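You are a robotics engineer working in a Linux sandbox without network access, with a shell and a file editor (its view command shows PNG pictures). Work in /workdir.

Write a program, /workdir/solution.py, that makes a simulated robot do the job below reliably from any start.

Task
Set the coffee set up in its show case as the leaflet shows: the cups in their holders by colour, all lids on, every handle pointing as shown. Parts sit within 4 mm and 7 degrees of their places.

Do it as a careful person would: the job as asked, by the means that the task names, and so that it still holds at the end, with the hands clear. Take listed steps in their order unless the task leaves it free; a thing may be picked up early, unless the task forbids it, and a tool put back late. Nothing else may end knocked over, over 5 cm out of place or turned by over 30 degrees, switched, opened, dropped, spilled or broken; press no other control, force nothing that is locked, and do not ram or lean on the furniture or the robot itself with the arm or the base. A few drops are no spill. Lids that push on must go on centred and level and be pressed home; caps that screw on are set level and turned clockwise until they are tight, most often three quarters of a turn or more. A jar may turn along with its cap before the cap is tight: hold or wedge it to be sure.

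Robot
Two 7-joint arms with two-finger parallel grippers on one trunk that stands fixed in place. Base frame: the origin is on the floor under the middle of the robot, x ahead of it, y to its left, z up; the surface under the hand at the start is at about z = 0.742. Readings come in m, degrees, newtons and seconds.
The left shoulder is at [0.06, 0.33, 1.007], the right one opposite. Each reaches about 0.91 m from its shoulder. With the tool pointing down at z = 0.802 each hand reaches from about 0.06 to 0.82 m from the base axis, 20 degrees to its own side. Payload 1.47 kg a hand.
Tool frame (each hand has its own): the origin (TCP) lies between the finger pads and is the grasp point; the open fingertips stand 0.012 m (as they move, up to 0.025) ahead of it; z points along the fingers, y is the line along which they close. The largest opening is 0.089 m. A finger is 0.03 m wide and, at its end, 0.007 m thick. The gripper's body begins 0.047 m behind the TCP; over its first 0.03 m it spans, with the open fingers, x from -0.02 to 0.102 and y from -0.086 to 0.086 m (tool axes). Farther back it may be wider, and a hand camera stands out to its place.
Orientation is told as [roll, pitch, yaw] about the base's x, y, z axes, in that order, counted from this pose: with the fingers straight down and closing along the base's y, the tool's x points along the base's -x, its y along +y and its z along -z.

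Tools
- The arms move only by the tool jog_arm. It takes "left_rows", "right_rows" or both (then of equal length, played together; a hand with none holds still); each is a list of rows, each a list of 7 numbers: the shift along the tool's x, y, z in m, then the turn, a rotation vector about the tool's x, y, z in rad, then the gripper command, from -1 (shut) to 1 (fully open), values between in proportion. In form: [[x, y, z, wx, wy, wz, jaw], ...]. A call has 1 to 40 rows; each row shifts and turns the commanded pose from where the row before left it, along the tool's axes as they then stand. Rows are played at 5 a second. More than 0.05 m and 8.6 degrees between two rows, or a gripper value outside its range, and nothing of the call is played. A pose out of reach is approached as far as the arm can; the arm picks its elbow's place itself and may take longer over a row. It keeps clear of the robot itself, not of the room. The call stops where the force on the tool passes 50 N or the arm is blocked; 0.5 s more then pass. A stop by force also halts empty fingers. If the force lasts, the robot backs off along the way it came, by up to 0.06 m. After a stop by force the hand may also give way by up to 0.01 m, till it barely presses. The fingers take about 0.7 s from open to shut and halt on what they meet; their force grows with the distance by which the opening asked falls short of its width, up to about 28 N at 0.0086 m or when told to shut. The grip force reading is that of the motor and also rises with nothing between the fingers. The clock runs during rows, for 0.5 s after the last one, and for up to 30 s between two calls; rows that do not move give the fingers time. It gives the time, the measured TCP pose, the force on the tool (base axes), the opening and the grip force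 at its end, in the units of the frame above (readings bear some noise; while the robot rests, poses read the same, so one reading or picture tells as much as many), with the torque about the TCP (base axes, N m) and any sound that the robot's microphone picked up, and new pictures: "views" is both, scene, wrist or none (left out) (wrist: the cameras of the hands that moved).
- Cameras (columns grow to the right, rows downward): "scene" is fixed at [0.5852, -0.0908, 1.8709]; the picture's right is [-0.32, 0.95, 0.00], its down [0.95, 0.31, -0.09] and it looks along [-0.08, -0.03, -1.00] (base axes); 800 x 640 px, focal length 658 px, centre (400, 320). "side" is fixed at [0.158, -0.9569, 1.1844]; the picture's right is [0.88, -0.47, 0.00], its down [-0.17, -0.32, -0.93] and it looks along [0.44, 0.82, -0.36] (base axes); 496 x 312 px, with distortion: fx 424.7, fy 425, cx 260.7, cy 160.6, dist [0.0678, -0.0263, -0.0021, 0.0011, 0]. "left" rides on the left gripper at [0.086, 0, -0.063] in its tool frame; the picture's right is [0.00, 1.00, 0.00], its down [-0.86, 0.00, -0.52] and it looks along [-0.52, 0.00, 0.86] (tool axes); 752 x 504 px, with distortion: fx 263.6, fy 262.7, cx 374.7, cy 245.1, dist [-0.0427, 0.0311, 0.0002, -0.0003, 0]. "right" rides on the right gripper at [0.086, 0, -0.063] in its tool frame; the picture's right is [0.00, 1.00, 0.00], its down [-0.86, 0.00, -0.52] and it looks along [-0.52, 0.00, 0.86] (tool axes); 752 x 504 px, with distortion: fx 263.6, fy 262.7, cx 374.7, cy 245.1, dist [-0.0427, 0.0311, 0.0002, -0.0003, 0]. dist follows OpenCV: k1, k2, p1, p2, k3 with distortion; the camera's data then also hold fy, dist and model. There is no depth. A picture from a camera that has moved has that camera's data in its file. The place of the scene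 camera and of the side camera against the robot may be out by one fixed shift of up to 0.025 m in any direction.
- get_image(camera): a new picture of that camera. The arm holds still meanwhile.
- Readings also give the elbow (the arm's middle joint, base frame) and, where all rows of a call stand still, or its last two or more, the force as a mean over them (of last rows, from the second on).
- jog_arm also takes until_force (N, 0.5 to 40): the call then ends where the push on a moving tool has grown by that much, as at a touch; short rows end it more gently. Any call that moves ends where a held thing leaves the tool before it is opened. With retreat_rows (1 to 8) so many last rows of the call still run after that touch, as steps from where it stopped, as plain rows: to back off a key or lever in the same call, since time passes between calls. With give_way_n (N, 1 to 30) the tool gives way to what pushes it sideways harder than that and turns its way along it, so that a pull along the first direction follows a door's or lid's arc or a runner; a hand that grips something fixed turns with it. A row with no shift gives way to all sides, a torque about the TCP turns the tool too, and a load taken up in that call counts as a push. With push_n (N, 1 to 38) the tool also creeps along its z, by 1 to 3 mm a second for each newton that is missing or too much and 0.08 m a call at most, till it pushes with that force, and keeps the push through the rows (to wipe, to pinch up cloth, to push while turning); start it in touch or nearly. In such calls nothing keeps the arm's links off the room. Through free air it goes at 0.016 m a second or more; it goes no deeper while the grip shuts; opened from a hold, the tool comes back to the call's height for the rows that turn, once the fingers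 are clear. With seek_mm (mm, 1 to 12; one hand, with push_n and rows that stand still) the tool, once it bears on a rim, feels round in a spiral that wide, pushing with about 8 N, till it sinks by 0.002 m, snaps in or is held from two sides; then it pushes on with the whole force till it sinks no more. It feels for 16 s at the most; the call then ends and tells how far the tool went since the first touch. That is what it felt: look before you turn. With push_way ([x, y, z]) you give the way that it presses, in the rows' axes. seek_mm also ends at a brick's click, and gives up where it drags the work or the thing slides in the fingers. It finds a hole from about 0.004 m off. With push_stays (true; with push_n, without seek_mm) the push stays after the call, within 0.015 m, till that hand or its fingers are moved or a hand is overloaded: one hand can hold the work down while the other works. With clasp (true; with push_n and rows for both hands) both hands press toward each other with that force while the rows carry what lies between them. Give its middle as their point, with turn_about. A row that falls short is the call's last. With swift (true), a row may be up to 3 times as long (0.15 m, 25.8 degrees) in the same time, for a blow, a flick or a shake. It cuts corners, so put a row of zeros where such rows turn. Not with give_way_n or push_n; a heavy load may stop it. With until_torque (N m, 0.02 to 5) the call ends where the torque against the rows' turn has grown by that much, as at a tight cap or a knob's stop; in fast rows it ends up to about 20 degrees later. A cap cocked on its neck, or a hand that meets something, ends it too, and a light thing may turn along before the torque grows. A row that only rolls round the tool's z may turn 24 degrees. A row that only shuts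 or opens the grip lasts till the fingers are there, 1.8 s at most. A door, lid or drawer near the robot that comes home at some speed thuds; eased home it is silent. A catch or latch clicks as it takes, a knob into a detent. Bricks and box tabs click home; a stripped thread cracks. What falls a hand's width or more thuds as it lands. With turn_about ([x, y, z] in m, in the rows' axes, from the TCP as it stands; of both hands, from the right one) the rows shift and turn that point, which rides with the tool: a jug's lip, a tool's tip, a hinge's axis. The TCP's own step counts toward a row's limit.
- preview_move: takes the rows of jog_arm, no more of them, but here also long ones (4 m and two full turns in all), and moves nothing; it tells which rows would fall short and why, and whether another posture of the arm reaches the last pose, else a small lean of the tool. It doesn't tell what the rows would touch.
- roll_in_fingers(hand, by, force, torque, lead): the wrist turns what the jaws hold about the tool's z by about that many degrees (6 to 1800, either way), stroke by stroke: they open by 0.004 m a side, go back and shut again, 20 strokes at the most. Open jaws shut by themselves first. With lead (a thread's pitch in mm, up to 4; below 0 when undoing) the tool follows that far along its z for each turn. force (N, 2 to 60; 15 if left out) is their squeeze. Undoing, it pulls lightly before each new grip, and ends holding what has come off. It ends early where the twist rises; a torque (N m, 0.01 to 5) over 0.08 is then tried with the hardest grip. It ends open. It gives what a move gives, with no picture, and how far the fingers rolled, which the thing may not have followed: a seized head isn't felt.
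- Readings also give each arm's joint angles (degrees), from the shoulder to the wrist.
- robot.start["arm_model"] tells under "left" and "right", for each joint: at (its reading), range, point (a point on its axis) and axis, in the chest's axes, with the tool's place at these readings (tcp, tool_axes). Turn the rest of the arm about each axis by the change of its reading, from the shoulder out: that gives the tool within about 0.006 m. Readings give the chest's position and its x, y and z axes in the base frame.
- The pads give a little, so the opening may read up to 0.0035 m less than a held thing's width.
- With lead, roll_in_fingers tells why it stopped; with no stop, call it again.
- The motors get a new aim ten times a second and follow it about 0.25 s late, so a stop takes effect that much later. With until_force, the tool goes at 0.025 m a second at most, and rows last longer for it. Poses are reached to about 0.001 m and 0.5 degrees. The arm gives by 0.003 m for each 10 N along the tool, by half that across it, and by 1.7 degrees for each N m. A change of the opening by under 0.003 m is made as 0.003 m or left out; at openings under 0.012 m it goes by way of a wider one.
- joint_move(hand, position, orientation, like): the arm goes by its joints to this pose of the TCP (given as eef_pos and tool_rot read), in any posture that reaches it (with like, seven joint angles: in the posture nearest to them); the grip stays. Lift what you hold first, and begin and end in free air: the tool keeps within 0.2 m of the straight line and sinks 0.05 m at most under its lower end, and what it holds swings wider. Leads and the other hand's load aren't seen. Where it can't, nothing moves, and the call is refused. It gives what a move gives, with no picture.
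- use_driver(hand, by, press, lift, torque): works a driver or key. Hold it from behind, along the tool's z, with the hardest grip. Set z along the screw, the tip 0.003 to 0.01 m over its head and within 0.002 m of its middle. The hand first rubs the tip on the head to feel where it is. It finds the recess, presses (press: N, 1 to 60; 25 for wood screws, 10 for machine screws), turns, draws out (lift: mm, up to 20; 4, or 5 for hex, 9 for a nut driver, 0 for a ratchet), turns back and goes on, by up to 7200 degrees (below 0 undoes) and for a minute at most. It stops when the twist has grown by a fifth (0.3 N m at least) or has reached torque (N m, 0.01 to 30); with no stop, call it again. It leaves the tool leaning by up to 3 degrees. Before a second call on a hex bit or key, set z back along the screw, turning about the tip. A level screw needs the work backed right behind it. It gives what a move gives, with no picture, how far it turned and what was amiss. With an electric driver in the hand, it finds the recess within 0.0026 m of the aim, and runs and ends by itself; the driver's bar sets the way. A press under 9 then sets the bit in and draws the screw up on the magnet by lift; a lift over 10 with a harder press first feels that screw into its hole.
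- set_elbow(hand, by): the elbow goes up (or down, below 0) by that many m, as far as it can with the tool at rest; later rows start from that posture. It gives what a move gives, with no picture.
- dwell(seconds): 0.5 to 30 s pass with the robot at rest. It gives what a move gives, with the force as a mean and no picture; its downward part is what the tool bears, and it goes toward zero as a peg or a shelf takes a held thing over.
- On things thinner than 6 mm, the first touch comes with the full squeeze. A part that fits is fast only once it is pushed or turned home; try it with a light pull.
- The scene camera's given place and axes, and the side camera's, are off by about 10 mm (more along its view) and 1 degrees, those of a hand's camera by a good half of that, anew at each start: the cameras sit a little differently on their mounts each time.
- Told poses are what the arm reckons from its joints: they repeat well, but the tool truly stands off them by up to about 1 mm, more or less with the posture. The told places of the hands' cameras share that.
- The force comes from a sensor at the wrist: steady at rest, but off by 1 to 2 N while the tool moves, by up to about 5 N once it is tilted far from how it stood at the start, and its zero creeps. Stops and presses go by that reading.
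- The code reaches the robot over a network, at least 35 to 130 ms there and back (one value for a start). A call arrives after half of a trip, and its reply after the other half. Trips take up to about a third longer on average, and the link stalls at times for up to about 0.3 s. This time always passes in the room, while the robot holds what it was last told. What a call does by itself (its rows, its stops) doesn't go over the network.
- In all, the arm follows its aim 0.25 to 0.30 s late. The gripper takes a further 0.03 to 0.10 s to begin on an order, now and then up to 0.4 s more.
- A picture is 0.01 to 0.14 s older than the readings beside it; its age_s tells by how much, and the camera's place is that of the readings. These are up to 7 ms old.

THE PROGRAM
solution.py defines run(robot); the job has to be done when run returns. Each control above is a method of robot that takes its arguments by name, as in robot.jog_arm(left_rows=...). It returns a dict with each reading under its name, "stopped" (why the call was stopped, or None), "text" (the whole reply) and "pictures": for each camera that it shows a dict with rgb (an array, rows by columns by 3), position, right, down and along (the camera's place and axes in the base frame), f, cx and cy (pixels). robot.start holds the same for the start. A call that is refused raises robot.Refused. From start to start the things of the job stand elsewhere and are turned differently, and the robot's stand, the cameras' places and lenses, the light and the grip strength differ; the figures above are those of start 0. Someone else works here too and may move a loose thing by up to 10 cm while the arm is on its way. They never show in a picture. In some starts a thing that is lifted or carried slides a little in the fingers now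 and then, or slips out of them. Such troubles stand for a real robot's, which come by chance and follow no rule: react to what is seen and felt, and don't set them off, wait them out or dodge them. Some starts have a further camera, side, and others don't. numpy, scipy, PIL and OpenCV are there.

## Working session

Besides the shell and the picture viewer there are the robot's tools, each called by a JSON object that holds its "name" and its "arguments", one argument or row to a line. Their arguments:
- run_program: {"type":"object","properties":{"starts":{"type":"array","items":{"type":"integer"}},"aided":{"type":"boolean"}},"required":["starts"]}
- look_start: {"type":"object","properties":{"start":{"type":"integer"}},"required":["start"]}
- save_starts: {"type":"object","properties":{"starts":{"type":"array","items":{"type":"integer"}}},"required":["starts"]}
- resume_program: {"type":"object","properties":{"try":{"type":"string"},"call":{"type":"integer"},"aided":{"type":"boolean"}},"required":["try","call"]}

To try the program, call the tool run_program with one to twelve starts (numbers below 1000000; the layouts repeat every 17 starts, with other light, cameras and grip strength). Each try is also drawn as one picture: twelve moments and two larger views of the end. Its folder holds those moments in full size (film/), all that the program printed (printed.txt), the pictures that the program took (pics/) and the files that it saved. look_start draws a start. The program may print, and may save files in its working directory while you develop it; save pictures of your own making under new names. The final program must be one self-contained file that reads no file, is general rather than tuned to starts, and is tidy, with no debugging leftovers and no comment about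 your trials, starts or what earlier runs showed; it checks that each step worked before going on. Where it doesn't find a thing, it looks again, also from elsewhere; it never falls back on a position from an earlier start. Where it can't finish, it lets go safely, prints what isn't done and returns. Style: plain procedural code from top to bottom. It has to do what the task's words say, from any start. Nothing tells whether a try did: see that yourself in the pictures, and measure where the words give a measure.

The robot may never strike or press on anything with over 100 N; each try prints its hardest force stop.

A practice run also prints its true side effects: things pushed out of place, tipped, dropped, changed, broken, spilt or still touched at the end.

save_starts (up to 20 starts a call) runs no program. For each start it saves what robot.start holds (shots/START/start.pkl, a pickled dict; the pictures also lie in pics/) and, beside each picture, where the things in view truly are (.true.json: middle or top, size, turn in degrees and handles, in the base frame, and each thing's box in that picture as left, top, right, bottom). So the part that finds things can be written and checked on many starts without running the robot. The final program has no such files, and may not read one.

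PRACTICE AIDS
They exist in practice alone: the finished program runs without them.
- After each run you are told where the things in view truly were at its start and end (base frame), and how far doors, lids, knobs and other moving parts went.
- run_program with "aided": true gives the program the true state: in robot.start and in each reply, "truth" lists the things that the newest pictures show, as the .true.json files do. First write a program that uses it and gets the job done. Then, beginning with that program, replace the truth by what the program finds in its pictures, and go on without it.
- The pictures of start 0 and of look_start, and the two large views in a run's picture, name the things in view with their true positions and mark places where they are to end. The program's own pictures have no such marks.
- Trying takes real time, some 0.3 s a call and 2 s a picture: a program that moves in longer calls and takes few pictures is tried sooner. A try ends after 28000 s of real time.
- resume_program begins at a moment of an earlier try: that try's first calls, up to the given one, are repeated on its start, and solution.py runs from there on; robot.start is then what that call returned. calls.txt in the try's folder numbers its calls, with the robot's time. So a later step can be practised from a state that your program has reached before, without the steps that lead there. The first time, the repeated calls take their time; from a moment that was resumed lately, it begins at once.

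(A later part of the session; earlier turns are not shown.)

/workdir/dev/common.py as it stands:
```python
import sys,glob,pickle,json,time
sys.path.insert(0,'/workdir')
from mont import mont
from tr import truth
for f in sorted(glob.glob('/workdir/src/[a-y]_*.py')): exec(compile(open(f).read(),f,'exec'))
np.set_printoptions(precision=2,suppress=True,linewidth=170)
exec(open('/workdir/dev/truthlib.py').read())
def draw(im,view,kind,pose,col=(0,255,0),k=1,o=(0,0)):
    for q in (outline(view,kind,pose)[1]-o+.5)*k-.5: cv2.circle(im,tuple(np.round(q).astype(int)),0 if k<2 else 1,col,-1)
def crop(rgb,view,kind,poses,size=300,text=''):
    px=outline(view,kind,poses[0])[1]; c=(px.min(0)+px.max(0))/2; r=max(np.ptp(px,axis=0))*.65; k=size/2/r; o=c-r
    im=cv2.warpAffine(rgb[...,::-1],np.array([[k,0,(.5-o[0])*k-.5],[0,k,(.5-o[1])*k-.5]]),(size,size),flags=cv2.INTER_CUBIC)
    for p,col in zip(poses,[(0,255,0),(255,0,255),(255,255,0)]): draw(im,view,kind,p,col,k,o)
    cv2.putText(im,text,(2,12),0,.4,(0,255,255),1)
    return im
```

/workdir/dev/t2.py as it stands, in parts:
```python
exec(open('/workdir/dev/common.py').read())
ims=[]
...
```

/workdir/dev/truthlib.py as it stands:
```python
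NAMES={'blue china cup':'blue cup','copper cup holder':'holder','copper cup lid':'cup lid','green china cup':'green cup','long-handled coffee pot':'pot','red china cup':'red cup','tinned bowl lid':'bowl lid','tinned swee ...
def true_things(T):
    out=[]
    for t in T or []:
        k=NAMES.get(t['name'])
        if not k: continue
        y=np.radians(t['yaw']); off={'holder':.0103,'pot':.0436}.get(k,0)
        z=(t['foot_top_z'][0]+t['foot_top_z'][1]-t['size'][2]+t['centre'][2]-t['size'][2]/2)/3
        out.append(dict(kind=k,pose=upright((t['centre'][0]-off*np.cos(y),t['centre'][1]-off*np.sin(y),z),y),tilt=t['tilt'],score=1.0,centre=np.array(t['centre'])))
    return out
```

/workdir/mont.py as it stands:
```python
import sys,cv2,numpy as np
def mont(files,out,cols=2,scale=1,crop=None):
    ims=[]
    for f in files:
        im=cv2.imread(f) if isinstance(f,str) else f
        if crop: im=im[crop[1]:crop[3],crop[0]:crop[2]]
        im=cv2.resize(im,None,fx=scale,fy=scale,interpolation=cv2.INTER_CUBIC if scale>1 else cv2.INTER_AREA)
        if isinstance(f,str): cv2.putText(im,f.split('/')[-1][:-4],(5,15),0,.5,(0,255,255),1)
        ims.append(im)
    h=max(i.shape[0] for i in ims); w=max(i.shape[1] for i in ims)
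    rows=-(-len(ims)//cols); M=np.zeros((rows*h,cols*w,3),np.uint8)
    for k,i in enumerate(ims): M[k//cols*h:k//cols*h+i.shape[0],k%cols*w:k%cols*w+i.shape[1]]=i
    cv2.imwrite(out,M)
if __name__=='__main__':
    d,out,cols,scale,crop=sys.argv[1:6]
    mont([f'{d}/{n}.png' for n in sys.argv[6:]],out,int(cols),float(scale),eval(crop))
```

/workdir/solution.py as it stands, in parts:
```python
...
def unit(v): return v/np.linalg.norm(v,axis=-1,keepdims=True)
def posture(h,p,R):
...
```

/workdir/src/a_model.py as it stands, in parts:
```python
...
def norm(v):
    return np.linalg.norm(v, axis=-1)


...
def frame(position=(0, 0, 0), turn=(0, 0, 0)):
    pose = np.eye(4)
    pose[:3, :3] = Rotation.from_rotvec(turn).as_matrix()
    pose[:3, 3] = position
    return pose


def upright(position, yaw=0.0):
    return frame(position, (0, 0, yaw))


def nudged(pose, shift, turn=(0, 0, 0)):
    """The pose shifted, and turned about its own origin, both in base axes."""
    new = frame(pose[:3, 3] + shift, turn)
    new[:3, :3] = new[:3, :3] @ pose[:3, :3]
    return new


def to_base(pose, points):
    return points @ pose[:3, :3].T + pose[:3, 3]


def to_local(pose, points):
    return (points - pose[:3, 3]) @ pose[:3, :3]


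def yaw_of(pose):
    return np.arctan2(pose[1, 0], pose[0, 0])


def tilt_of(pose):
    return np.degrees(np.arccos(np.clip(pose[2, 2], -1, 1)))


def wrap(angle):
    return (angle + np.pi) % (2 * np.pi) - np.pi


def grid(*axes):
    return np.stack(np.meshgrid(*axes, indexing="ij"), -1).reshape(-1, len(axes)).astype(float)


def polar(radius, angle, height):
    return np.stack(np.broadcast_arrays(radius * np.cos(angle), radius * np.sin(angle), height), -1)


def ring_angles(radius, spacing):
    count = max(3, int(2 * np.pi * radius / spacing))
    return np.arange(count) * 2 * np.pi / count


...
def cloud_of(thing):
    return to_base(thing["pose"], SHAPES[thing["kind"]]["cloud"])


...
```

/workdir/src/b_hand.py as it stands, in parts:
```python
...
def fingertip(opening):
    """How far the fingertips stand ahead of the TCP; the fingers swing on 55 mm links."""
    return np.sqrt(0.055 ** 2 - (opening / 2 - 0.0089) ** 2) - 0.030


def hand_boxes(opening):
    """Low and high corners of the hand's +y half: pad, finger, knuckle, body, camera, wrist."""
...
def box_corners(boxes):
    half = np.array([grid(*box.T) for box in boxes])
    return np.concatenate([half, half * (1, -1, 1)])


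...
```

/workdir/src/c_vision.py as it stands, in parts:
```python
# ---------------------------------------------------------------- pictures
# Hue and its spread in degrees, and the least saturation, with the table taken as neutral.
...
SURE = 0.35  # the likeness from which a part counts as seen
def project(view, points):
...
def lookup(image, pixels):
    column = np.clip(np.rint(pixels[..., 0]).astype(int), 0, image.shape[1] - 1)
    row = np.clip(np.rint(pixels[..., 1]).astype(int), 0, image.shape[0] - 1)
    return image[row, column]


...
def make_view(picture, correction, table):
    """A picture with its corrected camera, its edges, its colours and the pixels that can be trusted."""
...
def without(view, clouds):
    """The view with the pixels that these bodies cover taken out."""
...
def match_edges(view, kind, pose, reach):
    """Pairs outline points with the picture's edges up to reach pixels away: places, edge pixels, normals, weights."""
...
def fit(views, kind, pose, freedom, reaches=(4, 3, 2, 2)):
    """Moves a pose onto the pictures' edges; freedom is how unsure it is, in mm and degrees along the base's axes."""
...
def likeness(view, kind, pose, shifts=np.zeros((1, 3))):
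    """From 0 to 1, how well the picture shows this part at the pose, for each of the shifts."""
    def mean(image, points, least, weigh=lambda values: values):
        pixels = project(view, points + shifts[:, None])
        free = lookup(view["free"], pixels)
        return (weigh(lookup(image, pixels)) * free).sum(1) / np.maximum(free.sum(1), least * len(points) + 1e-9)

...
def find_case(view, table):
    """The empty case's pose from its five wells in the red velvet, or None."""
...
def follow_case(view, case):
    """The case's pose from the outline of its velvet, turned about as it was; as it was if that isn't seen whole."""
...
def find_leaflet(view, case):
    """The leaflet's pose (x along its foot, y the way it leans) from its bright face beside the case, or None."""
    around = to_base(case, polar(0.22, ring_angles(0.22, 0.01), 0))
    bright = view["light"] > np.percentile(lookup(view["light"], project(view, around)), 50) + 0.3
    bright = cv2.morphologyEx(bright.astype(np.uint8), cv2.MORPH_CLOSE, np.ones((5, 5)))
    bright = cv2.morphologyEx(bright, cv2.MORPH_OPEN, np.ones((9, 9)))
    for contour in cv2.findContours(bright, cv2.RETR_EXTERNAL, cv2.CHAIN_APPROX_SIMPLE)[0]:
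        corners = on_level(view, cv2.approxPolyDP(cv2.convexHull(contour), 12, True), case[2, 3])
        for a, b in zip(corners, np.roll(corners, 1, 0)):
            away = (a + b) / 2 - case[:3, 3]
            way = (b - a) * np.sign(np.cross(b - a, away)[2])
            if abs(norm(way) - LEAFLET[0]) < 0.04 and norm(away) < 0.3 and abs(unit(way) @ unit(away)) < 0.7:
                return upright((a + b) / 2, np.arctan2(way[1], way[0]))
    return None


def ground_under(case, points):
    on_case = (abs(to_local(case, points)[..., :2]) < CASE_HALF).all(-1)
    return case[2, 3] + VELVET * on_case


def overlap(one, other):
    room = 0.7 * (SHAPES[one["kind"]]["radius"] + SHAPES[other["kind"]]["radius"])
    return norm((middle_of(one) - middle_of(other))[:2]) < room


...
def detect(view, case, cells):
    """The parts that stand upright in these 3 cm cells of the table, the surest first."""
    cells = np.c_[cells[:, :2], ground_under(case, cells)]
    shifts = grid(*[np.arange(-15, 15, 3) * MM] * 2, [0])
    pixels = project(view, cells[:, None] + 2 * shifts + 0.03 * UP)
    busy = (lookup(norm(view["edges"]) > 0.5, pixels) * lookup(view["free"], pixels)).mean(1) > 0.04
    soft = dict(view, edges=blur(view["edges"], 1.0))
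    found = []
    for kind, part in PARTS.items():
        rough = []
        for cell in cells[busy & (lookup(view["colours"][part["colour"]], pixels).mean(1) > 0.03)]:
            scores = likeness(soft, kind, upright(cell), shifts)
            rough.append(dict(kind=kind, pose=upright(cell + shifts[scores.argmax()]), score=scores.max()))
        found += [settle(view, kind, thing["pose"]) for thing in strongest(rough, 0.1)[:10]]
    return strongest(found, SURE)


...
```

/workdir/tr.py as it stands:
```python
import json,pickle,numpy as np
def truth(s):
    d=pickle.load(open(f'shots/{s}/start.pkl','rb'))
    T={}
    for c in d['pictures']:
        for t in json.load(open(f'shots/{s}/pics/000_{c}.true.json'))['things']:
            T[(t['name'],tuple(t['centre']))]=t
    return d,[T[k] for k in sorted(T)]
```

View /workdir/v/a.jpg

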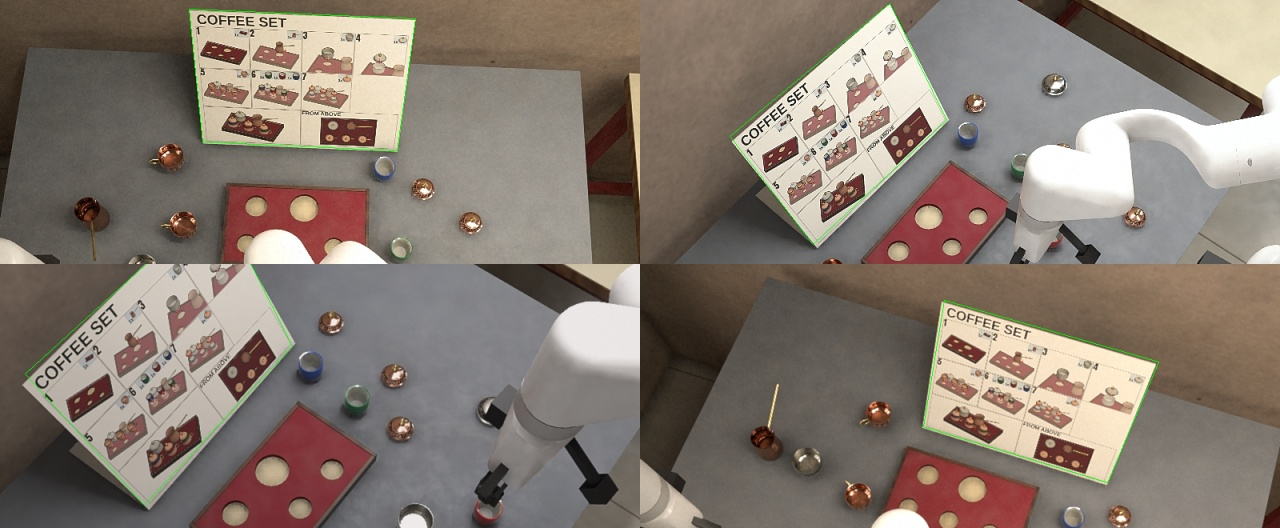

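```bash
cd /workdir; python3 - <<'E'
s=open('src/c_vision.py').read()
s=s.replace('''    around = to_base(case, polar(0.22, ring_angles(0.22, 0.01), 0))
    bright = view["light"] > np.percentile(lookup(view["light"], project(view, around)), 50) + 0.3
''','''    around = to_base(case, polar(np.arange(0.22, 0.3, 0.01)[:, None], ring_angles(0.25, 0.01), 0))
    bright = view["light"] > np.percentile(lookup(view["light"], project(view, around)), (55, 93)).mean()
''')
s=s.replace('''def ground_under(case, points):
    on_case = (abs(to_local(case, points)[..., :2]) < CASE_HALF).all(-1)
    return case[2, 3] + VELVET * on_case
''','''def over_case(case, points):
    return (abs(to_local(case, points)[..., :2]) < CASE_HALF).all(-1)
''')
s=s.replace('''    cells = np.c_[cells[:, :2], ground_under(case, cells)]
''','''    cells = cells[~over_case(case, cells)]
''')
open('src/c_vision.py','w').write(s)
E
cat > src/d_plan.py <<'E'
# ---------------------------------------------------------------- planning
LEANS = np.array([-18, -12, -6, 0, 6, 12, 18, 24, 30, 36, 42, 48, 54, 60, 68])  # degrees; above 0 the camera rises
HEADINGS = np.arange(0, 360, 15)
CELL, MAP_CORNER, MAP_CELLS = 2 * MM, np.array([-0.1, -1.1]), (700, 1000)
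MARGINS = (2, 4, 8, 14)  # mm of room beside the hand, from what it must have to what it likes
PENALTIES = (np.inf, 2.5, 1.0, 0.3)
SPREAD = 16 * MM  # how much wider than the part the fingers are as they come and go


def hand_cloud(opening):
    """Points all over the hand, in the tool's frame."""
    clouds = []
    for (low, high), spacing in zip(hand_boxes(opening), np.array([4, 5, 8, 10, 7, 14]) * MM):
        points = grid(*[np.linspace(a, b, int((b - a) / spacing) + 2) for a, b in zip(low, high)])
        clouds.append(points[((points == low) | (points == high)).any(1)])
    return np.vstack(clouds + [cloud * (1, -1, 1) for cloud in clouds])


def build_grasps(shape):
    """The tool's poses in the part's frame, by lean and heading, and which of them keep clear of the part."""
    height, width, depth = shape["grip"]
    grasps = np.zeros((len(LEANS), len(HEADINGS), 4, 4))
    for i, lean in enumerate(np.radians(LEANS)):
        # A leaning hand takes a shallow grip with the lower corner of its pads.
        aside = np.clip(lean / 0.5, -1, 1) * (8 * MM if depth < 10 * MM else 0)
        pad = np.array([-aside, 0, fingertip(width) - depth * (1 - 0.25 * abs(np.sin(lean)))])
        for j, heading in enumerate(np.radians(HEADINGS)):
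            grasps[i, j] = upright(height * UP, heading) @ frame(turn=(0, lean, 0)) @ TOOL_DOWN @ frame(-pad)

    def strikes(points, boxes, room):
        local = (points - grasps[..., None, :3, 3]) @ grasps[..., :3, :3]
        local[..., 1] = abs(local[..., 1])
        return np.any([((local > low - room) & (local < high + room)).all(-1).any(-1) for low, high in boxes], 0)

    blocked = strikes(shape["corners"][0], hand_boxes(width), -1.5 * MM)
    for opening in (width, width + SPREAD):
        blocked |= strikes(shape["handle"][0], hand_boxes(opening), 6 * MM)
    return grasps, ~blocked


GRASPS = {kind: build_grasps(shape) for kind, shape in SHAPES.items()}


def map_index(points):
    index = np.clip((points[..., :2] - MAP_CORNER) / CELL, 0, np.subtract(MAP_CELLS, 1)).astype(int)
    return index[..., 0], index[..., 1]


def widened(heights, margin):
    size = 2 * int(round(margin / CELL)) + 1
    return cv2.dilate(heights, cv2.getStructuringElement(cv2.MORPH_ELLIPSE, (size, size)))


def leaflet_cloud(world):
    if world["leaflet"] is None:
        return np.zeros((0, 3))
    return to_base(world["leaflet"], grid(np.linspace(-0.5, 0.5, 80), np.linspace(0, 1, 50))[:, [0, 1, 1]] * LEAFLET)


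def height_map(world, spared):
    """How high things reach over each cell of the table, with one part left out."""
    heights = np.full(MAP_CELLS, world["case"][2, 3], np.float32)
    top = to_base(world["case"], grid(*[np.linspace(-half, half, 60) for half in CASE_HALF], [CASE_TOP]))
    for cloud in [top, leaflet_cloud(world)] + [cloud_of(t) for t in all_things(world) if t is not spared]:
        np.maximum.at(heights, map_index(cloud), cloud[:, 2])
    return cv2.morphologyEx(heights, cv2.MORPH_CLOSE, np.ones((4, 4)))


def all_things(world):
    return [*world["placed"].values(), *world["loose"]]


def strain(hand, tools):
    """How awkward these tool poses are for the arm; infinite where it can't take them."""
    angles, slack, _ = posture(hand, tools)
    twist, bend, roll = abs(angles[..., 4]), angles[..., 5], abs(angles[..., 6])
    able = (slack > 2 * MM) & (angles[..., 3] < 160) & (twist < 110) & (bend > 12) & (roll < 160)
    cost = np.maximum(0, 1 - slack / 0.015) + np.maximum(0, roll - 135) / 40 + twist / 90
    return np.where(able, cost + np.maximum(0, 25 - bend) / 25, np.inf)


def pose_costs(hand, tools, opening, maps):
    """The cost of coming straight down to each of these tool poses."""
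    costs = np.maximum(strain(hand, tools), strain(hand, frame(0.09 * UP) @ tools))
    able = np.isfinite(costs)
    points = hand_cloud(opening) @ tools[able][:, :3, :3].transpose(0, 2, 1) + tools[able][:, None, :3, 3]
    under_wrist = polar(np.arange(0, 0.1, 0.015)[:, None], ring_angles(0.09, 0.02), -0.07).reshape(-1, 3)
    points = np.concatenate([points, posture(hand, tools[able])[2][:, None] + under_wrist], 1)
    index = map_index(points)
    hits = [np.where((points[..., 2] < heights[index] + MM).any(1), penalty, 0)
            for heights, penalty in zip(maps, PENALTIES)]
    costs[able] += np.max(hits, 0)
    return costs


def free_spots(world, thing, heights):
    """Poses on the open table, in easy reach, where a part can be set down to be taken anew."""
    shape, case = SHAPES[thing["kind"]], world["case"]
    room = cv2.distanceTransform((heights < case[2, 3] + 5 * MM).astype(np.uint8), cv2.DIST_L2, 5) * CELL
    spots = grid(np.arange(0.34, 0.72, 0.01), case[1, 3] + np.arange(-0.42, 0.42, 0.01), [case[2, 3]])
    near = [norm((spots - SHOULDERS[hand])[:, :2]) for hand in HANDS]
    poses = []
    for handy in (near[0] < 0.66, near[1] < 0.66, np.maximum(*near) < 0.68):
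        for yaw in yaw_of(case) + np.radians([0, 90, 180, 270] if shape["wire"] else [0]):
            wire = to_base(upright((0, 0, 0), yaw), shape["handle"][0])
            clear = np.minimum(room[map_index(spots)] - shape["radius"],
                               room[map_index(spots[:, None] + wire)].min(1, initial=1) + 0.015)
            way = norm(spots - thing["pose"][:3, 3]) + norm(spots - case[:3, 3]) - 6 * np.minimum(clear, 0.06)
            way[~handy | (clear < 0.03) | (np.minimum(*near) < 0.36)] = np.inf
            if np.isfinite(way.min()):
                poses.append(upright(spots[way.argmin()], yaw))
    return poses


def plan_move(world, thing, goal, favoured=None):
    """The best way to take a part to its goal, or else to a spot on the way from where it can get there."""
    shape, (grasps, allowed) = SHAPES[thing["kind"]], GRASPS[thing["kind"]]
    heights = height_map(world, thing)
    maps = [widened(heights, margin * MM) for margin in MARGINS]
    own = np.where(allowed, (LEANS[:, None] / 24) ** 2 + abs(LEANS[:, None]) / 40, np.inf)

    def options(pose):
        return {hand: (pose_costs(hand, pose @ grasps, shape["grip"][1] + SPREAD, maps),
                       posture(hand, pose @ grasps)[0][..., 6]) for hand in HANDS}

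    def best_between(starts, ends, end):
        plans = []
        for hand in HANDS:
            (first, first_roll), (last, last_roll) = starts[hand], ends[hand]
            costs = (own + first)[..., None] + last[:, None] + abs(first_roll[..., None] - last_roll[:, None]) / 400
            if shape["wire"]:
                costs = np.where(np.eye(len(HEADINGS)), costs, np.inf)
            i, j, k = np.unravel_index(costs.argmin(), costs.shape)
            plans.append(dict(cost=costs[i, j, k] - (hand == favoured), hand=hand, grasp=grasps[i, j], final=end is goal,
                              goal=end @ upright((0, 0, 0), np.radians(HEADINGS[k] - HEADINGS[j]))))
        return min(plans, key=lambda plan: plan["cost"])

    here, there = options(thing["pose"]), options(goal)
    best = best_between(here, there, goal)
    if best["cost"] > 4:
        for spot in free_spots(world, thing, heights):
            midway = options(spot)
            plan = best_between(here, midway, spot)
            plan["cost"] += best_between(midway, there, goal)["cost"] + 3
            best = min(best, plan, key=lambda plan: plan["cost"])
    return best if np.isfinite(best["cost"]) else None


def within_reach(hand, tool):
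    """The tool pose, drawn toward the shoulder as far as the arm's length asks."""
    for _ in range(150):
        if posture(hand, tool)[1] > 2 * MM:
            break
        tool = nudged(tool, 3 * MM * unit((SHOULDERS[hand] - tool[:3, 3]) * (1, 1, 0)))
    return tool


def viewpoint(hand, target, roll, lean=0, lean_way=0, distance=0.27):
    """A tool pose whose camera sees the target: rolled from camera-outward and leaning, in degrees."""
    outward = np.arctan2(*(target - SHOULDERS[hand])[1::-1])
    turn = frame(turn=polar(np.radians(lean), outward + np.radians(lean_way - 90), 0))
    tool = turn @ upright((0, 0, 0), outward + np.radians(180 + roll)) @ TOOL_DOWN
    tool[:3, 3] = target - tool[:3, :3] @ (np.array([0.086, 0, -0.063]) + distance * np.array([-0.3, 0, 0.95]))
    tool[2, 3] = max(tool[2, 3], target[2] + distance - 0.1)
    return within_reach(hand, tool)


E
cat > src/e_robot.py <<'E'
# ---------------------------------------------------------------- moving and looking
def tool_pose(world, hand):
    reading = world["reading"]
    turn = Rotation.from_euler("xyz", reading[hand + "_tool_rot"], degrees=True)
    return frame(reading[hand + "_eef_pos"], turn.as_rotvec()) @ TOOL_DOWN


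def opening_of(world, hand):
    return world["reading"][hand + "_opening"]


def turn_between(start, end):
    return Rotation.from_matrix(start[:3, :3].T @ end[:3, :3]).as_rotvec()


def glide(robot, world, hand, poses, step=0.04, **options):
    """Moves the tool along straight lines through these poses; True if nothing stopped it and it got there."""
    rows, last, jaw = [], world["aim"][hand], 2 * world["jaw"][hand] / FULL_OPENING - 1
    for pose in poses:
        shift, turn = pose[:3, 3] - last[:3, 3], turn_between(last, pose)
        count = int(max(norm(shift) / step, np.degrees(norm(turn)) / 8)) + 1
        for i in range(count):
            axes = (last @ frame(turn=turn * i / count))[:3, :3]
            rows.append(np.r_[shift @ axes / count, turn / count, jaw].tolist())
        last = pose
    rows.append([0, 0, 0, 0, 0, 0, float(jaw)])
    for first in range(0, len(rows), 40):
        world["reading"] = robot.jog_arm(**{hand + "_rows": rows[first:first + 40]}, **options)
        if world["reading"]["stopped"]:
            break
    arrived = not world["reading"]["stopped"] and norm((tool_pose(world, hand) - last)[:3, 3]) < 4 * MM
    world["aim"][hand] = last if arrived else tool_pose(world, hand)
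    return arrived


def swing(robot, world, hand, pose):
    """Takes the arm by its joints to a pose in free air, elbow up; True if it got there."""
    try:
        world["reading"] = robot.joint_move(
            hand=hand, position=pose[:3, 3].tolist(), like=np.clip(posture(hand, pose)[0], -175, 175).tolist(),
            orientation=Rotation.from_matrix((pose @ TOOL_DOWN)[:3, :3]).as_euler("xyz", degrees=True).tolist())
    except robot.Refused:
        return False
    world["aim"][hand] = tool_pose(world, hand) if world["reading"]["stopped"] else pose
    return not world["reading"]["stopped"]


def set_jaw(robot, world, hand, opening):
    world["jaw"][hand] = min(opening, FULL_OPENING)
    glide(robot, world, hand, [])


def at_height(world, hand, pose, height):
    """The tool pose raised to at least that height over the table."""
    return within_reach(hand, nudged(pose, UP * max(0, world["table"] + height - pose[2, 3])))


def rise(robot, world, hand):
    """Lifts the hand straight up and on to where it can swing freely."""
    aim = world["aim"][hand]
    if aim[2, 3] < world["table"] + FREE_AIR - 0.01:
        glide(robot, world, hand, [at_height(world, hand, aim, height) for height in (0.13, FREE_AIR)])


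def park(robot, world, hand):
    """Takes a hand out of the scene camera's sight and out of the other hand's way."""
    heading = np.radians(65 if hand == "left" else -85)
    pose = upright(SHOULDERS[hand] + polar(0.28, heading, 0.03), heading + np.pi) @ TOOL_DOWN
    if norm((world["aim"][hand] - pose)[:3, 3]) > 0.01:
        rise(robot, world, hand)
        swing(robot, world, hand, pose)


def travel(robot, world, hand, pose):
    """Brings a hand through free air to a place over this pose, with the other hand parked."""
    park(robot, world, HANDS[hand == "right"])
    rise(robot, world, hand)
    return swing(robot, world, hand, at_height(world, hand, pose, FREE_AIR))


def look(robot, world, camera):
    """A new view; in a hand's camera the fingers are taken out."""
    if camera in HANDS:
        world["reading"] = robot.dwell(seconds=0.5)
    picture = robot.get_image(camera=camera)["pictures"][camera]
    view = make_view(picture, world["correction"][camera], world["table"])
    if camera in HANDS:
        fingers = box_corners(hand_boxes(opening_of(world, camera))[:3])
        view = without(view, to_base(tool_pose(world, camera), fingers))
    return view


def unhidden(world, view, pose, spared=None):
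    """The view without the parts that stand nearer to the camera than this pose."""
    eye = view["pose"][:3, 3]
    return without(view, [cloud_of(thing) for thing in all_things(world)
                          if thing is not spared and norm(thing["pose"][:3, 3] - eye) < norm(pose[:3, 3] - eye)])


# ---------------------------------------------------------------- calibration
def fit_wells(view, table):
    """The case's pose as this view alone has it, or None."""
    case = find_case(view, table)
    if case is None:
        return None
    case = fit([view], "case", case, (10, 10, 15, 1, 1, 2), (12, 8, 5, 3, 2, 2))
    weight = match_edges(view, "case", case, 1)[3]
    return case if weight.mean() > 0.5 else None


def calibrate_hand(robot, world, hand):
    """Finds how a hand's camera sits on its mount, and the case's pose, from views of the wells from all sides."""
    matches = []
    for roll, lean, lean_way in ((-150, 10, 0), (-80, 25, -40), (0, 40, 0), (80, 25, 40), (150, 0, 0)):
        roll *= 1 if hand == "right" else -1
        if travel(robot, world, hand, viewpoint(hand, to_base(world["case"], VELVET * UP), roll, lean, lean_way)):
            view = look(robot, world, hand)
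            case = fit_wells(view, world["table"])
            if case is not None:
                points, found, normals, weight = match_edges(view, "case", case, 2)
                matches.append((view, to_local(case, points), found, normals * weight[:, None]))
                start = np.r_[np.zeros(6), case[:3, 3], yaw_of(case)]

    def misfit(x):
        mount, case = frame(x[:3], x[3:6]), upright(x[6:9], x[9])
        return np.concatenate([dot(project(dict(view, pose=view["told"] @ mount), to_base(case, points)) - found, normals)
                               for view, points, found, normals in matches])

    if len(matches) < 4:
        return None
    result = least_squares(misfit, start, loss="soft_l1", x_scale=1e-3)
    if np.percentile(abs(result.fun), 90) > 1.5:
        return None
    world["correction"][hand] = frame(result.x[:3], result.x[3:6])
    return upright(result.x[6:9], result.x[9])


def calibrate(robot, world):
    """Finds the case and corrects all three cameras by it; True if that worked."""
    for hand in HANDS:
        park(robot, world, hand)
    world["case"] = find_case(look(robot, world, "scene"), world["table"])
    for hand, x, y in SWEEP:
        if world["case"] is None and travel(robot, world, hand, viewpoint(hand, np.array([x, y, world["table"]]), 0, 10,
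                                                                         distance=0.42)):
            world["case"] = find_case(look(robot, world, hand), world["table"])
    for hand in HANDS[::-1]:
        if world["case"] is not None:
            world["case"] = calibrate_hand(robot, world, hand)
    if world["case"] is None:
        return False
    world["table"] = world["case"][2, 3]
    park(robot, world, "right")
    view = look(robot, world, "scene")
    case = fit_wells(view, world["table"])
    if case is None:
        return False
    world["correction"]["scene"] = np.linalg.inv(view["told"]) @ world["case"] @ np.linalg.inv(case) @ view["pose"]
    return True


E
cat > src/f_job.py <<'E'
# ---------------------------------------------------------------- keeping track of things
def cells_around(world, place, radius):
    steps = np.arange(-radius, radius + MM, 0.03)
    return grid(place[0] + steps, place[1] + steps, [world["table"]])


def survey(robot, world):
    """Parks the arms and finds the case, the leaflet and the loose parts in the scene camera."""
    for hand in HANDS:
        park(robot, world, hand)
    view = look(robot, world, "scene")
    case = follow_case(view, world["case"])
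    if norm((case - world["case"])[:3, 3]) > 5 * MM or norm(turn_between(case, world["case"])) > 0.04:
        for thing in world["placed"].values():
            thing["pose"] = case @ np.linalg.inv(world["case"]) @ thing["pose"]
        world["case"] = case
    leaflet = find_leaflet(view, world["case"])
    if leaflet is not None:
        world["leaflet"] = leaflet
    view = without(view, [leaflet_cloud(world)] + [cloud_of(thing) for thing in world["placed"].values()])
    cells = grid(np.arange(0.21, 1, 0.03), np.arange(-0.87, 0.6, 0.03), [world["table"]])
    world["loose"] = detect(view, world["case"], cells)


def look_around(robot, world, hand, kind, place):
    """Updates the parts near a place from a hand's camera; gives the nearest one of that kind, or None."""
    view = look(robot, world, hand)
    view = without(view, [cloud_of(thing) for thing in world["placed"].values()])
    seen = detect(view, world["case"], cells_around(world, place, 0.12))
    kept = [thing for thing in world["loose"] if norm((thing["pose"][:3, 3] - place)[:2]) > 0.02
            and not any(overlap(thing, other) for other in seen)]
    world["loose"] = seen + kept
    return min((thing for thing in seen if thing["kind"] == kind), default=None,
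               key=lambda thing: norm(thing["pose"][:3, 3] - place))


def refit(world, views, thing, freedom):
    """Fits a known part to close views; True if they show it there."""
    views = [unhidden(world, view, thing["pose"], thing) for view in views]
    pose = fit(views, thing["kind"], thing["pose"], freedom, (8, 5, 3, 2, 2))
    score = max(likeness(view, thing["kind"], pose)[0] for view in views)
    if score > SURE:
        thing.update(pose=pose, score=score)
    return score > SURE


def place_of(world, step):
    """Where a step's part belongs: in its well, or on the part that carries it."""
    _, well, height, base = STEPS[step]
    place = world["case"] @ frame((*WELLS[well, :2], height * MM))
    if base is not None:
        place[:2, 3] = to_base(world["placed"][base]["pose"], (height - STEPS[base][2]) * MM * UP)[:2]
    return place


def is_home(world, thing, step):
    place = place_of(world, step)
    off = (thing["pose"] - place)[:3, 3]
    turned = SHAPES[thing["kind"]]["wire"] and abs(wrap(yaw_of(thing["pose"]) - yaw_of(place))) > np.radians(5)
    return norm(off[:2]) < 3.5 * MM and abs(off[2]) < 3.5 * MM and tilt_of(thing["pose"]) < 5.5 and not turned


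# ---------------------------------------------------------------- handling a part
def holds(world, hand, kind):
    return -0.25 < opening_of(world, hand) / SHAPES[kind]["grip"][1] - 1 < 0.3


def let_go(robot, world, hand):
    """Opens the fingers a little and draws them up out of the way."""
    set_jaw(robot, world, hand, opening_of(world, hand) + 0.7 * SPREAD)
    glide(robot, world, hand, [within_reach(hand, nudged(world["aim"][hand], 0.05 * UP))], step=0.015)


def take(robot, world, thing, goal):
    """Looks at a part from close by and grips it; gives the part as it was found and the plan, or None."""
    kind, shape = thing["kind"], SHAPES[thing["kind"]]
    plan = plan_move(world, thing, goal)
    if plan is None or not travel(robot, world, plan["hand"], thing["pose"] @ plan["grasp"]):
        return None
    thing = look_around(robot, world, plan["hand"], kind, thing["pose"][:3, 3])
    plan = thing and plan_move(world, thing, goal, plan["hand"])
    if not plan:
        return None
    hand, grasp = plan["hand"], plan["grasp"]
    if not travel(robot, world, hand, thing["pose"] @ grasp):
        return None
    world["jaw"][hand] = FULL_OPENING
    if not glide(robot, world, hand, [within_reach(hand, nudged(thing["pose"] @ grasp, up * UP)) for up in (0.09, 0.045)]):
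        return None
    if not refit(world, [look(robot, world, hand)], thing, (3, 3, 0, 0, 0, 3)):
        return None
    world["jaw"][hand] = shape["grip"][1] + SPREAD
    tool = thing["pose"] @ grasp
    if not (glide(robot, world, hand, [nudged(tool, 0.03 * UP)], step=0.01)
            and glide(robot, world, hand, [tool], step=0.005, until_force=5)):
        return None
    set_jaw(robot, world, hand, 0)
    if not holds(world, hand, kind):
        let_go(robot, world, hand)
        return None
    return thing, plan


def carry(robot, world, hand, thing, end):
    """Lifts the held part over what lies on its way and takes it to just above the tool pose end."""
    start, shoulder = world["aim"][hand], SHOULDERS[hand]
    rolls = [posture(hand, pose)[0][[0, 6]] @ (1, -1) for pose in (start, end)]
    rough = np.radians(rolls[1] - rolls[0]) * (1 if hand == "right" else -1)
    heading = [np.arctan2(pose[1, 1], pose[0, 1]) for pose in (start, end)]
    spin = rough + wrap(heading[1] - heading[0] - rough)
    rest = turn_between(nudged(start, 0, spin * UP), end)
    shift = (end - start)[:3, 3] * (1, 1, 0)
    count = int(max(norm(shift) / 0.03, np.degrees(abs(spin) + norm(rest)) / 7.5)) + 2
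    path = [nudged(start, share * shift, share * spin * UP) @ frame(turn=share * rest)
            for share in np.linspace(0, 1, count)]
    body = np.vstack([to_local(start, cloud_of(thing)), hand_cloud(opening_of(world, hand))])
    points = np.array([to_base(pose, body) for pose in path])
    lift = (widened(height_map(world, thing), 0.02)[map_index(points)] - points[..., 2]).max() + 0.02
    lift = max(lift, 0.03, end[2, 3] - start[2, 3] + 0.03)
    return glide(robot, world, hand, [within_reach(hand, nudged(pose, lift * UP)) for pose in path], step=0.035)


def lower(robot, world, hand, tool, entry):
    """Sets the held part down till it bears; gives how far above the tool pose that was."""
    if glide(robot, world, hand, [nudged(tool, (entry + 5 * MM) * UP)], step=0.02):
        glide(robot, world, hand, [nudged(tool, -4 * MM * UP)], step=2.5 * MM, until_force=4)
    return tool_pose(world, hand)[2, 3] - tool[2, 3]


def put(robot, world, thing, plan, step):
    """Carries the held part to the plan's goal and sets it down there; True if it was still held then."""
    hand, kind, base = plan["hand"], thing["kind"], STEPS[step][3]
    tool = tool_pose(world, hand)
    grip = np.linalg.inv(tool) @ thing["pose"]
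    grip[1, 3] -= to_base(grip, SHAPES[kind]["grip"][0] * UP)[1]
    goal = plan["goal"]
    carry(robot, world, hand, thing, goal @ np.linalg.inv(grip))
    thing["pose"] = tool_pose(world, hand) @ grip
    if not holds(world, hand, kind):
        return False
    view = look(robot, world, hand)
    thing["pose"] = tool_pose(world, hand) @ grip
    entry = 0
    if plan["final"]:
        if base is None:
            world["case"] = fit([without(view, map(cloud_of, all_things(world)))], "case", world["case"], (1, 1, 0, 0, 0, 0.3))
            entry = VELVET - WELL_FLOOR
        else:
            refit(world, [view], world["placed"][base], (2, 2, 0, 0, 0, 1))
            entry = (STEPS[base][2] - STEPS[step][2]) * MM + SHAPES[STEPS[base][0]]["height"]
        goal = nudged(goal, (place_of(world, step) - goal)[:3, 3])
    lower(robot, world, hand, goal @ np.linalg.inv(grip), entry)
    held = holds(world, hand, kind)
    thing["pose"] = tool_pose(world, hand) @ grip
    let_go(robot, world, hand)
    return held


def do_step(robot, world, step):
    """Brings one part to its place, looking anew after whatever goes wrong; True once it is seen there."""
    kind = STEPS[step][0]
    for _ in range(6):
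        survey(robot, world)
        thing = min((t for t in world["loose"] if t["kind"] == kind), default=None, key=lambda t: -t["score"])
        taken = thing and take(robot, world, thing, place_of(world, step))
        if not taken:
            continue
        thing, plan = taken
        put(robot, world, thing, plan, step)
        set_jaw(robot, world, plan["hand"], FULL_OPENING)
        if plan["final"] and refit(world, [look(robot, world, plan["hand"])], thing, (2, 2, 1, 2, 2, 3)):
            is_home(world, thing, step)
            world["placed"][step] = thing
            return True
    return False


def run(robot):
    world = dict(reading=robot.start, table=0.742, case=None, leaflet=None, placed={}, loose=[],
                 jaw={hand: FULL_OPENING for hand in HANDS}, correction={name: np.eye(4) for name in (*HANDS, "scene")})
    world["aim"] = {hand: tool_pose(world, hand) for hand in HANDS}
    if any(calibrate(robot, world) for _ in range(3)):
        for step, (_, _, _, base) in enumerate(STEPS):
            if base is None or base in world["placed"]:
                do_step(robot, world, step)
    for hand in HANDS:
        park(robot, world, hand)
    missing = [STEPS[step][0] for step in range(len(STEPS)) if step not in world["placed"]]
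    print("Not in place: " + ", ".join(missing) if missing else "The coffee set is in its case.")
E
python3 - <<'E'
s=open('/workdir/src/e_robot.py').read()
s=s.replace('''def tool_pose(''','''FREE_AIR = 0.19  # the TCP's height over the table from which the arm may swing
SWEEP = [("right", 0.55, -0.15), ("right", 0.4, -0.45), ("right", 0.7, -0.55), ("left", 0.45, 0.1), ("left", 0.68, 0.25)]


def tool_pose(''',1)
open('/workdir/src/e_robot.py','w').write(s)
E
cat > dev/hooks.py <<'E'


# ======== development hooks
import pickle, time, inspect
np.set_printoptions(precision=1, suppress=True, linewidth=200)
DEV = dict(log=[], truth=[], t0=time.time())
def _err(kind, pose, T=None):
    c = [t for t in true_things(T or DEV['truth']) if t['kind'] == kind]
    if not c: return 'notruth'
    t = min(c, key=lambda t: norm((t['pose'] - pose)[:3, 3]))
    y = np.degrees(wrap(yaw_of(pose) - yaw_of(t['pose']))) if kind in ('pot', 'holder', 'case') else 0
    h = 0 if kind == 'case' else SHAPES[kind]['height'] / 2
    return 'err%s y%.1f tilt %.1f/%s' % ((to_base(pose, h * UP) - to_base(t['pose'], h * UP)) * 1e3, y, tilt_of(pose), t['tilt'])
class _Proxy:
    def __init__(s, r): s.r = r; s.start = r.start; s.Refused = r.Refused; s.n = 0
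    def __getattr__(s, name):
        def call(**kw):
            s.n += 1; DEV['n'] = s.n
            try: out = getattr(s.r, name)(**kw)
            except s.Refused as e:
                print('   REFUSED', name, e); raise
            if out.get('truth'):
                for t in true_things(out['truth']):
                    if t['tilt'] > 10: DEV.setdefault('tipped', set()).add(t['kind'])
                DEV['truth'] = out['truth']
            if out.get('stopped') and 'changed by as much' not in out['stopped']: print('   STOP #%d' % s.n, name, out['stopped'])
            for k in out:
                if 'sound' in k or 'hear' in k: print('   SOUND #%d' % s.n, k, out[k])
            if name == 'get_image':
                p = out['pictures'][kw['camera']]; w = DEV['world']
                DEV['log'].append(dict(n=s.n, cam=kw['camera'], by=[f.function for f in inspect.stack(0)[1:8] if f.function not in ('inner', 'look')][0], step=DEV.get('step'),
                    pic={k: v for k, v in p.items() if k != 'rgb'}, png=cv2.imencode('.png', p['rgb'])[1], truth=out.get('truth'),
                    world=pickle.loads(pickle.dumps({k: ({a: b for a, b in v.items() if a != 'pictures'} if k == 'reading' else v) for k, v in w.items()}))))
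            return out
        return call
def _hook(name, after=None, before=None):
    f = globals()[name]
    def inner(*a, **k):
        if before: before(*a, **k)
        out = f(*a, **k)
        if after: after(out, *a, **k)
        return out
    globals()[name] = inner
def _plan(p, w, t, g, *a, **k):
    if p is None: return print('  plan None', t['kind'], t['pose'][:3, 3] * 1e3)
    qa, qb = (posture(p['hand'], x @ p['grasp']) for x in (t['pose'], p['goal']))
    print('  plan', t['kind'], t['pose'][:2, 3] * 1e3, 's%.2f' % t['score'], _err(t['kind'], t['pose']), p['hand'], 'cost %.1f' % p['cost'], 'final' if p['final'] else 'RELAY %s' % (p['goal'][:2, 3] * 1e3),
          'lean %.0f' % np.degrees(np.arcsin(p['grasp'][2, 0])), 'j7 %.0f>%.0f' % (qa[0][6], qb[0][6]), 'slack %.0f %.0f' % (qa[1] * 1e3, qb[1] * 1e3))
def _glide(ok, r, w, h, poses, step=0, **k):
    if len(poses):
        e = (tool_pose(w, h) - poses[-1])[:3, 3] * 1e3
        if ok: DEV.setdefault('ge', []).append(e)
        elif not k or norm(e) > 8: print('   glide fail #%d' % DEV['n'], e, k, w['reading'][h + '_joint angles'], w['reading']['stopped'] and w['reading']['stopped'][:70])
def _step(r, w, s, *a):
    DEV['step'] = s; print('STEP', s, STEPS[s][0], '#%d' % DEV['n'], 't', w['reading']['t'], 'real %.0f' % (time.time() - DEV['t0']))
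def _survey(o, r, w):
    T = [t for t in true_things(DEV['truth']) if t['kind'] in SHAPES and not over_case(w['case'], t['pose'][:3, 3])]
    ok = lambda a, b: a['kind'] == b['kind'] and norm((a['pose'] - b['pose'])[:3, 3]) < .015
    if DEV['truth']:
        extra = [(a['kind'], round(float(a['score']), 2), a['pose'][:2, 3] * 1e3) for a in w['loose'] if not any(ok(a, b) for b in T)]
        miss = [(a['kind'], a['tilt'], a['pose'][:2, 3] * 1e3) for a in T if not any(ok(a, b) for b in w['loose'])]
        if extra or miss: print('  survey extra', extra, 'missed', miss)
    old = DEV.get('old'); DEV['old'] = [dict(t) for t in w['loose']]
    if old:
        new = [(a['kind'], a['pose'][:2, 3] * 1e3) for a in w['loose'] if a['score'] > .5 and not any(ok(a, b) for b in old)]
        if new: print('  survey new', new)
_hook('calibrate', before=lambda r, w: DEV.update(world=w))
_hook('calibrate_hand', lambda c, r, w, h: print('cal', h, c is not None and _err('case', c, r.start.get('truth')), w['correction'][h][:3, 3] * 1e3))
_hook('plan_move', _plan); _hook('glide', _glide); _hook('do_step', before=_step); _hook('survey', _survey)
_hook('refit', lambda ok, w, v, t, f: print('  refit', inspect.stack(0)[2].function, t['kind'], ok, 's%.2f' % t['score'], _err(t['kind'], t['pose'])))
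_hook('lower', lambda o, r, w, h, tool, *a: print('  lower #%d %.1f' % (DEV['n'], o * 1e3), (tool_pose(w, h) - tool)[:2, 3] * 1e3, 'F', w['reading'][h + '_force'], 'open', opening_of(w, h)))
_hook('take', lambda o, r, w, *a: print('  take #%d' % DEV['n'], o and opening_of(w, o[1]['hand'])))
_hook('is_home', lambda o, w, t, s: print('  home', o, (t['pose'] - place_of(w, s))[:3, 3] * 1e3, 'tilt %.1f' % tilt_of(t['pose'])))
_run = run
def run(robot):
    try: _run(_Proxy(robot))
    finally:
        pickle.dump(DEV['log'], open('log.pkl', 'wb'))
    print('glide sd', np.std(DEV['ge'], 0), 'real %.0f' % (time.time() - DEV['t0']))
    T = true_things(robot.get_image(camera='scene').get('truth'))
    if T:
        case = [t for t in T if t['kind'] == 'case'][0]['pose']
        for kind, well, height, _ in STEPS: print('END', kind, _err(kind, case @ frame((*WELLS[well, :2], height * MM)), robot.get_image(camera='scene')['truth'] if 0 else DEV.setdefault('fin', None) or DEV.__setitem__('fin', robot.dwell(seconds=.5)['truth']) or DEV['fin']))
E
cat > build.sh <<'E'
#!/bin/bash
cd /workdir; cat src/[a-y]_*.py > solution.py
if [ "$1" != final ]; then echo >> solution.py; cat dev/truthlib.py dev/hooks.py $2 >> solution.py; fi
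python3 -c "import solution" && wc -l solution.py
E
chmod +x build.sh; time ./build.sh
cat > dev/t3.py <<'E'
exec(open('/workdir/dev/common.py').read())
for s in (map(int,sys.argv[1:]) if sys.argv[1:] else range(17)):
    d,T=truth(s); T=true_things(T); case=[t for t in T if t['kind']=='case'][0]['pose']; tz=case[2,3]
    v=make_view(d['pictures']['scene'],np.eye(4),tz)
    w=dict(case=case,table=tz,leaflet=find_leaflet(v,case),placed={},loose=[t for t in T if t['kind'] in SHAPES])
    out=[]; t0=time.time()
    for st,(k,*_) in enumerate(STEPS):
        th=[t for t in w['loose'] if t['kind']==k][0]; o=k.replace(' ','')[:5]+':'
        for _ in range(3):
            p=plan_move(w,th,place_of(w,st))
            if p is None: o+='NONE'; th['pose']=place_of(w,st); break
            o+='%s%d(%.1f)'%(p['hand'][0].upper(),round(np.degrees(np.arcsin(p['grasp'][2,0]))),p['cost']); th['pose']=p['goal']
            if p['final']: break
            o+='>'
        out.append(o); w['loose']=[t for t in w['loose'] if t is not th]; w['placed'][st]=th
    print(s,w['leaflet'] is not None,'%.0fs'%(time.time()-t0),' '.join(out),flush=True)
E
python3 dev/t3.py
```

```text
1143 solution.py
0 True 3s pot:L0(3.4)>R0(0.1) bowl:R6(0.2) bowll:R6(0.2) holde:R0(0.4) holde:L6(0.4) holde:L18(1.2) bluec:R0(0.0) redcu:R0(0.0) green:R0(0.0) cupli:R0(0.0) cupli:R0(0.0) cupli:R6(0.2)
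1 False 3s pot:R30(3.0) bowl:R12(0.9) bowll:R0(0.0) holde:R0(0.4) holde:R6(0.8) holde:L18(4.7)>R0(0.1) bluec:R0(0.0) redcu:R0(0.0) green:R0(0.0) cupli:L12(0.6) cupli:R0(0.0) cupli:R18(2.0)
2 False 2s pot:L-18(2.1) bowl:R0(0.0) bowll:R0(0.0) holde:R0(0.3) holde:L0(0.4) holde:R6(0.7) bluec:R0(0.1) redcu:L0(0.0) green:R0(0.0) cupli:R0(0.0) cupli:R0(0.0) cupli:R0(0.0)
3 True 2s pot:R-12(1.2) bowl:R0(0.0) bowll:R0(0.0) holde:R0(0.3) holde:R0(0.4) holde:R18(2.3) bluec:R0(0.0) redcu:R0(0.0) green:R0(0.0) cupli:R0(0.0) cupli:R0(0.0) cupli:R0(0.0)
4 False 1s pot:R18(1.5) bowl:R0(0.0) bowll:R0(0.0) holde:R0(0.1) holde:R0(0.4) holde:R0(0.4) bluec:R0(0.0) redcu:R0(0.0) green:R0(0.0) cupli:R0(0.0) cupli:R6(0.2) cupli:R12(0.6)
5 True 3s pot:R24(2.8) bowl:R0(0.0) bowll:R0(0.0) holde:R0(0.2) holde:R0(0.4) holde:L24(5.4)>R0(0.2) bluec:R-6(0.6) redcu:R0(0.0) green:R0(0.0) cupli:R0(0.0) cupli:R0(0.0) cupli:R0(0.0)
6 True 3s pot:L30(3.8) bowl:R0(0.0) bowll:R0(0.0) holde:R0(0.1) holde:R6(0.7) holde:R30(4.8) bluec:R0(0.0) redcu:R0(0.0) green:R0(0.0) cupli:R-6(0.2) cupli:R0(0.0) cupli:R6(0.5)
7 True 2s pot:R30(3.7) bowl:R0(0.0) bowll:R0(0.0) holde:R0(0.2) holde:R0(0.4) holde:R12(0.9) bluec:R0(0.0) redcu:R0(0.0) green:R0(0.0) cupli:R0(0.0) cupli:R0(0.0) cupli:R0(0.0)
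8 True 3s pot:R0(0.4) bowl:L6(0.2) bowll:R12(0.6) holde:L0(0.4) holde:L0(0.4) holde:L18(5.0)>R0(0.2) bluec:R24(2.0) redcu:R0(0.0) green:R0(0.0) cupli:R0(0.0) cupli:R0(0.0) cupli:R0(0.0)
9 True 2s pot:R0(0.4) bowl:R0(0.0) bowll:R0(0.0) holde:R0(0.2) holde:R0(0.3) holde:R30(3.6) bluec:R6(0.2) redcu:R0(0.0) green:R0(0.0) cupli:R0(0.0) cupli:R0(0.0) cupli:R42(5.7)
10 True 1s pot:L24(3.3) bowl:L12(0.6) bowll:R18(1.6) holde:L0(0.1) holde:L-6(0.9) holde:L18(1.8) bluec:R18(1.1) redcu:R0(0.0) green:R0(0.0) cupli:R6(0.2) cupli:R0(0.0) cupli:R30(2.9)
11 True 2s pot:R30(3.4) bowl:R0(0.0) bowll:R0(0.0) holde:R0(0.2) holde:R0(0.0) holde:R18(2.0) bluec:R6(0.2) redcu:R0(0.0) green:R0(0.0) cupli:R0(0.0) cupli:R0(0.0) cupli:R0(0.0)
12 True 2s pot:R24(3.6) bowl:R6(0.2) bowll:R6(0.2) holde:L0(0.2) holde:R0(0.4) holde:R24(3.1) bluec:R0(0.0) redcu:R0(0.0) green:R0(0.0) cupli:R0(0.0) cupli:R0(0.0) cupli:R12(0.6)
13 True 4s pot:L0(3.2)>R0(0.1) bowl:R18(1.5) bowll:R6(0.2) holde:R0(0.2) holde:R0(0.3) holde:L30(6.3)>R0(0.1) bluec:R0(0.0) redcu:R0(0.0) green:R0(0.0) cupli:R0(0.0) cupli:R0(0.0) cupli:R6(0.2)
14 True 2s pot:R18(1.9) bowl:R12(0.6) bowll:R12(0.6) holde:L0(0.4) holde:L0(0.4) holde:L18(1.6) bluec:R30(3.0) redcu:R0(0.0) green:R0(0.0) cupli:R0(0.0) cupli:R0(0.0) cupli:R0(0.0)
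15 True 3s pot:L6(3.4)>R0(0.1) bowl:R6(0.2) bowll:R0(0.0) holde:R0(0.2) holde:R0(0.2) holde:R36(5.3) bluec:R0(0.0) redcu:R0(0.0) green:R0(0.0) cupli:R0(0.0) cupli:R0(0.0) cupli:R18(1.1)
16 True 3s pot:L0(3.2)>R0(0.1) bowl:R6(0.2) bowll:R0(0.0) holde:R0(0.3) holde:R6(0.8) holde:R18(1.5) bluec:R0(0.0) redcu:R0(0.0) green:R0(0.0) cupli:R0(0.0) cupli:R0(0.0) cupli:R18(1.2)
real	0m0.633s
user	0m0.687s
sys	0m0.062s
```

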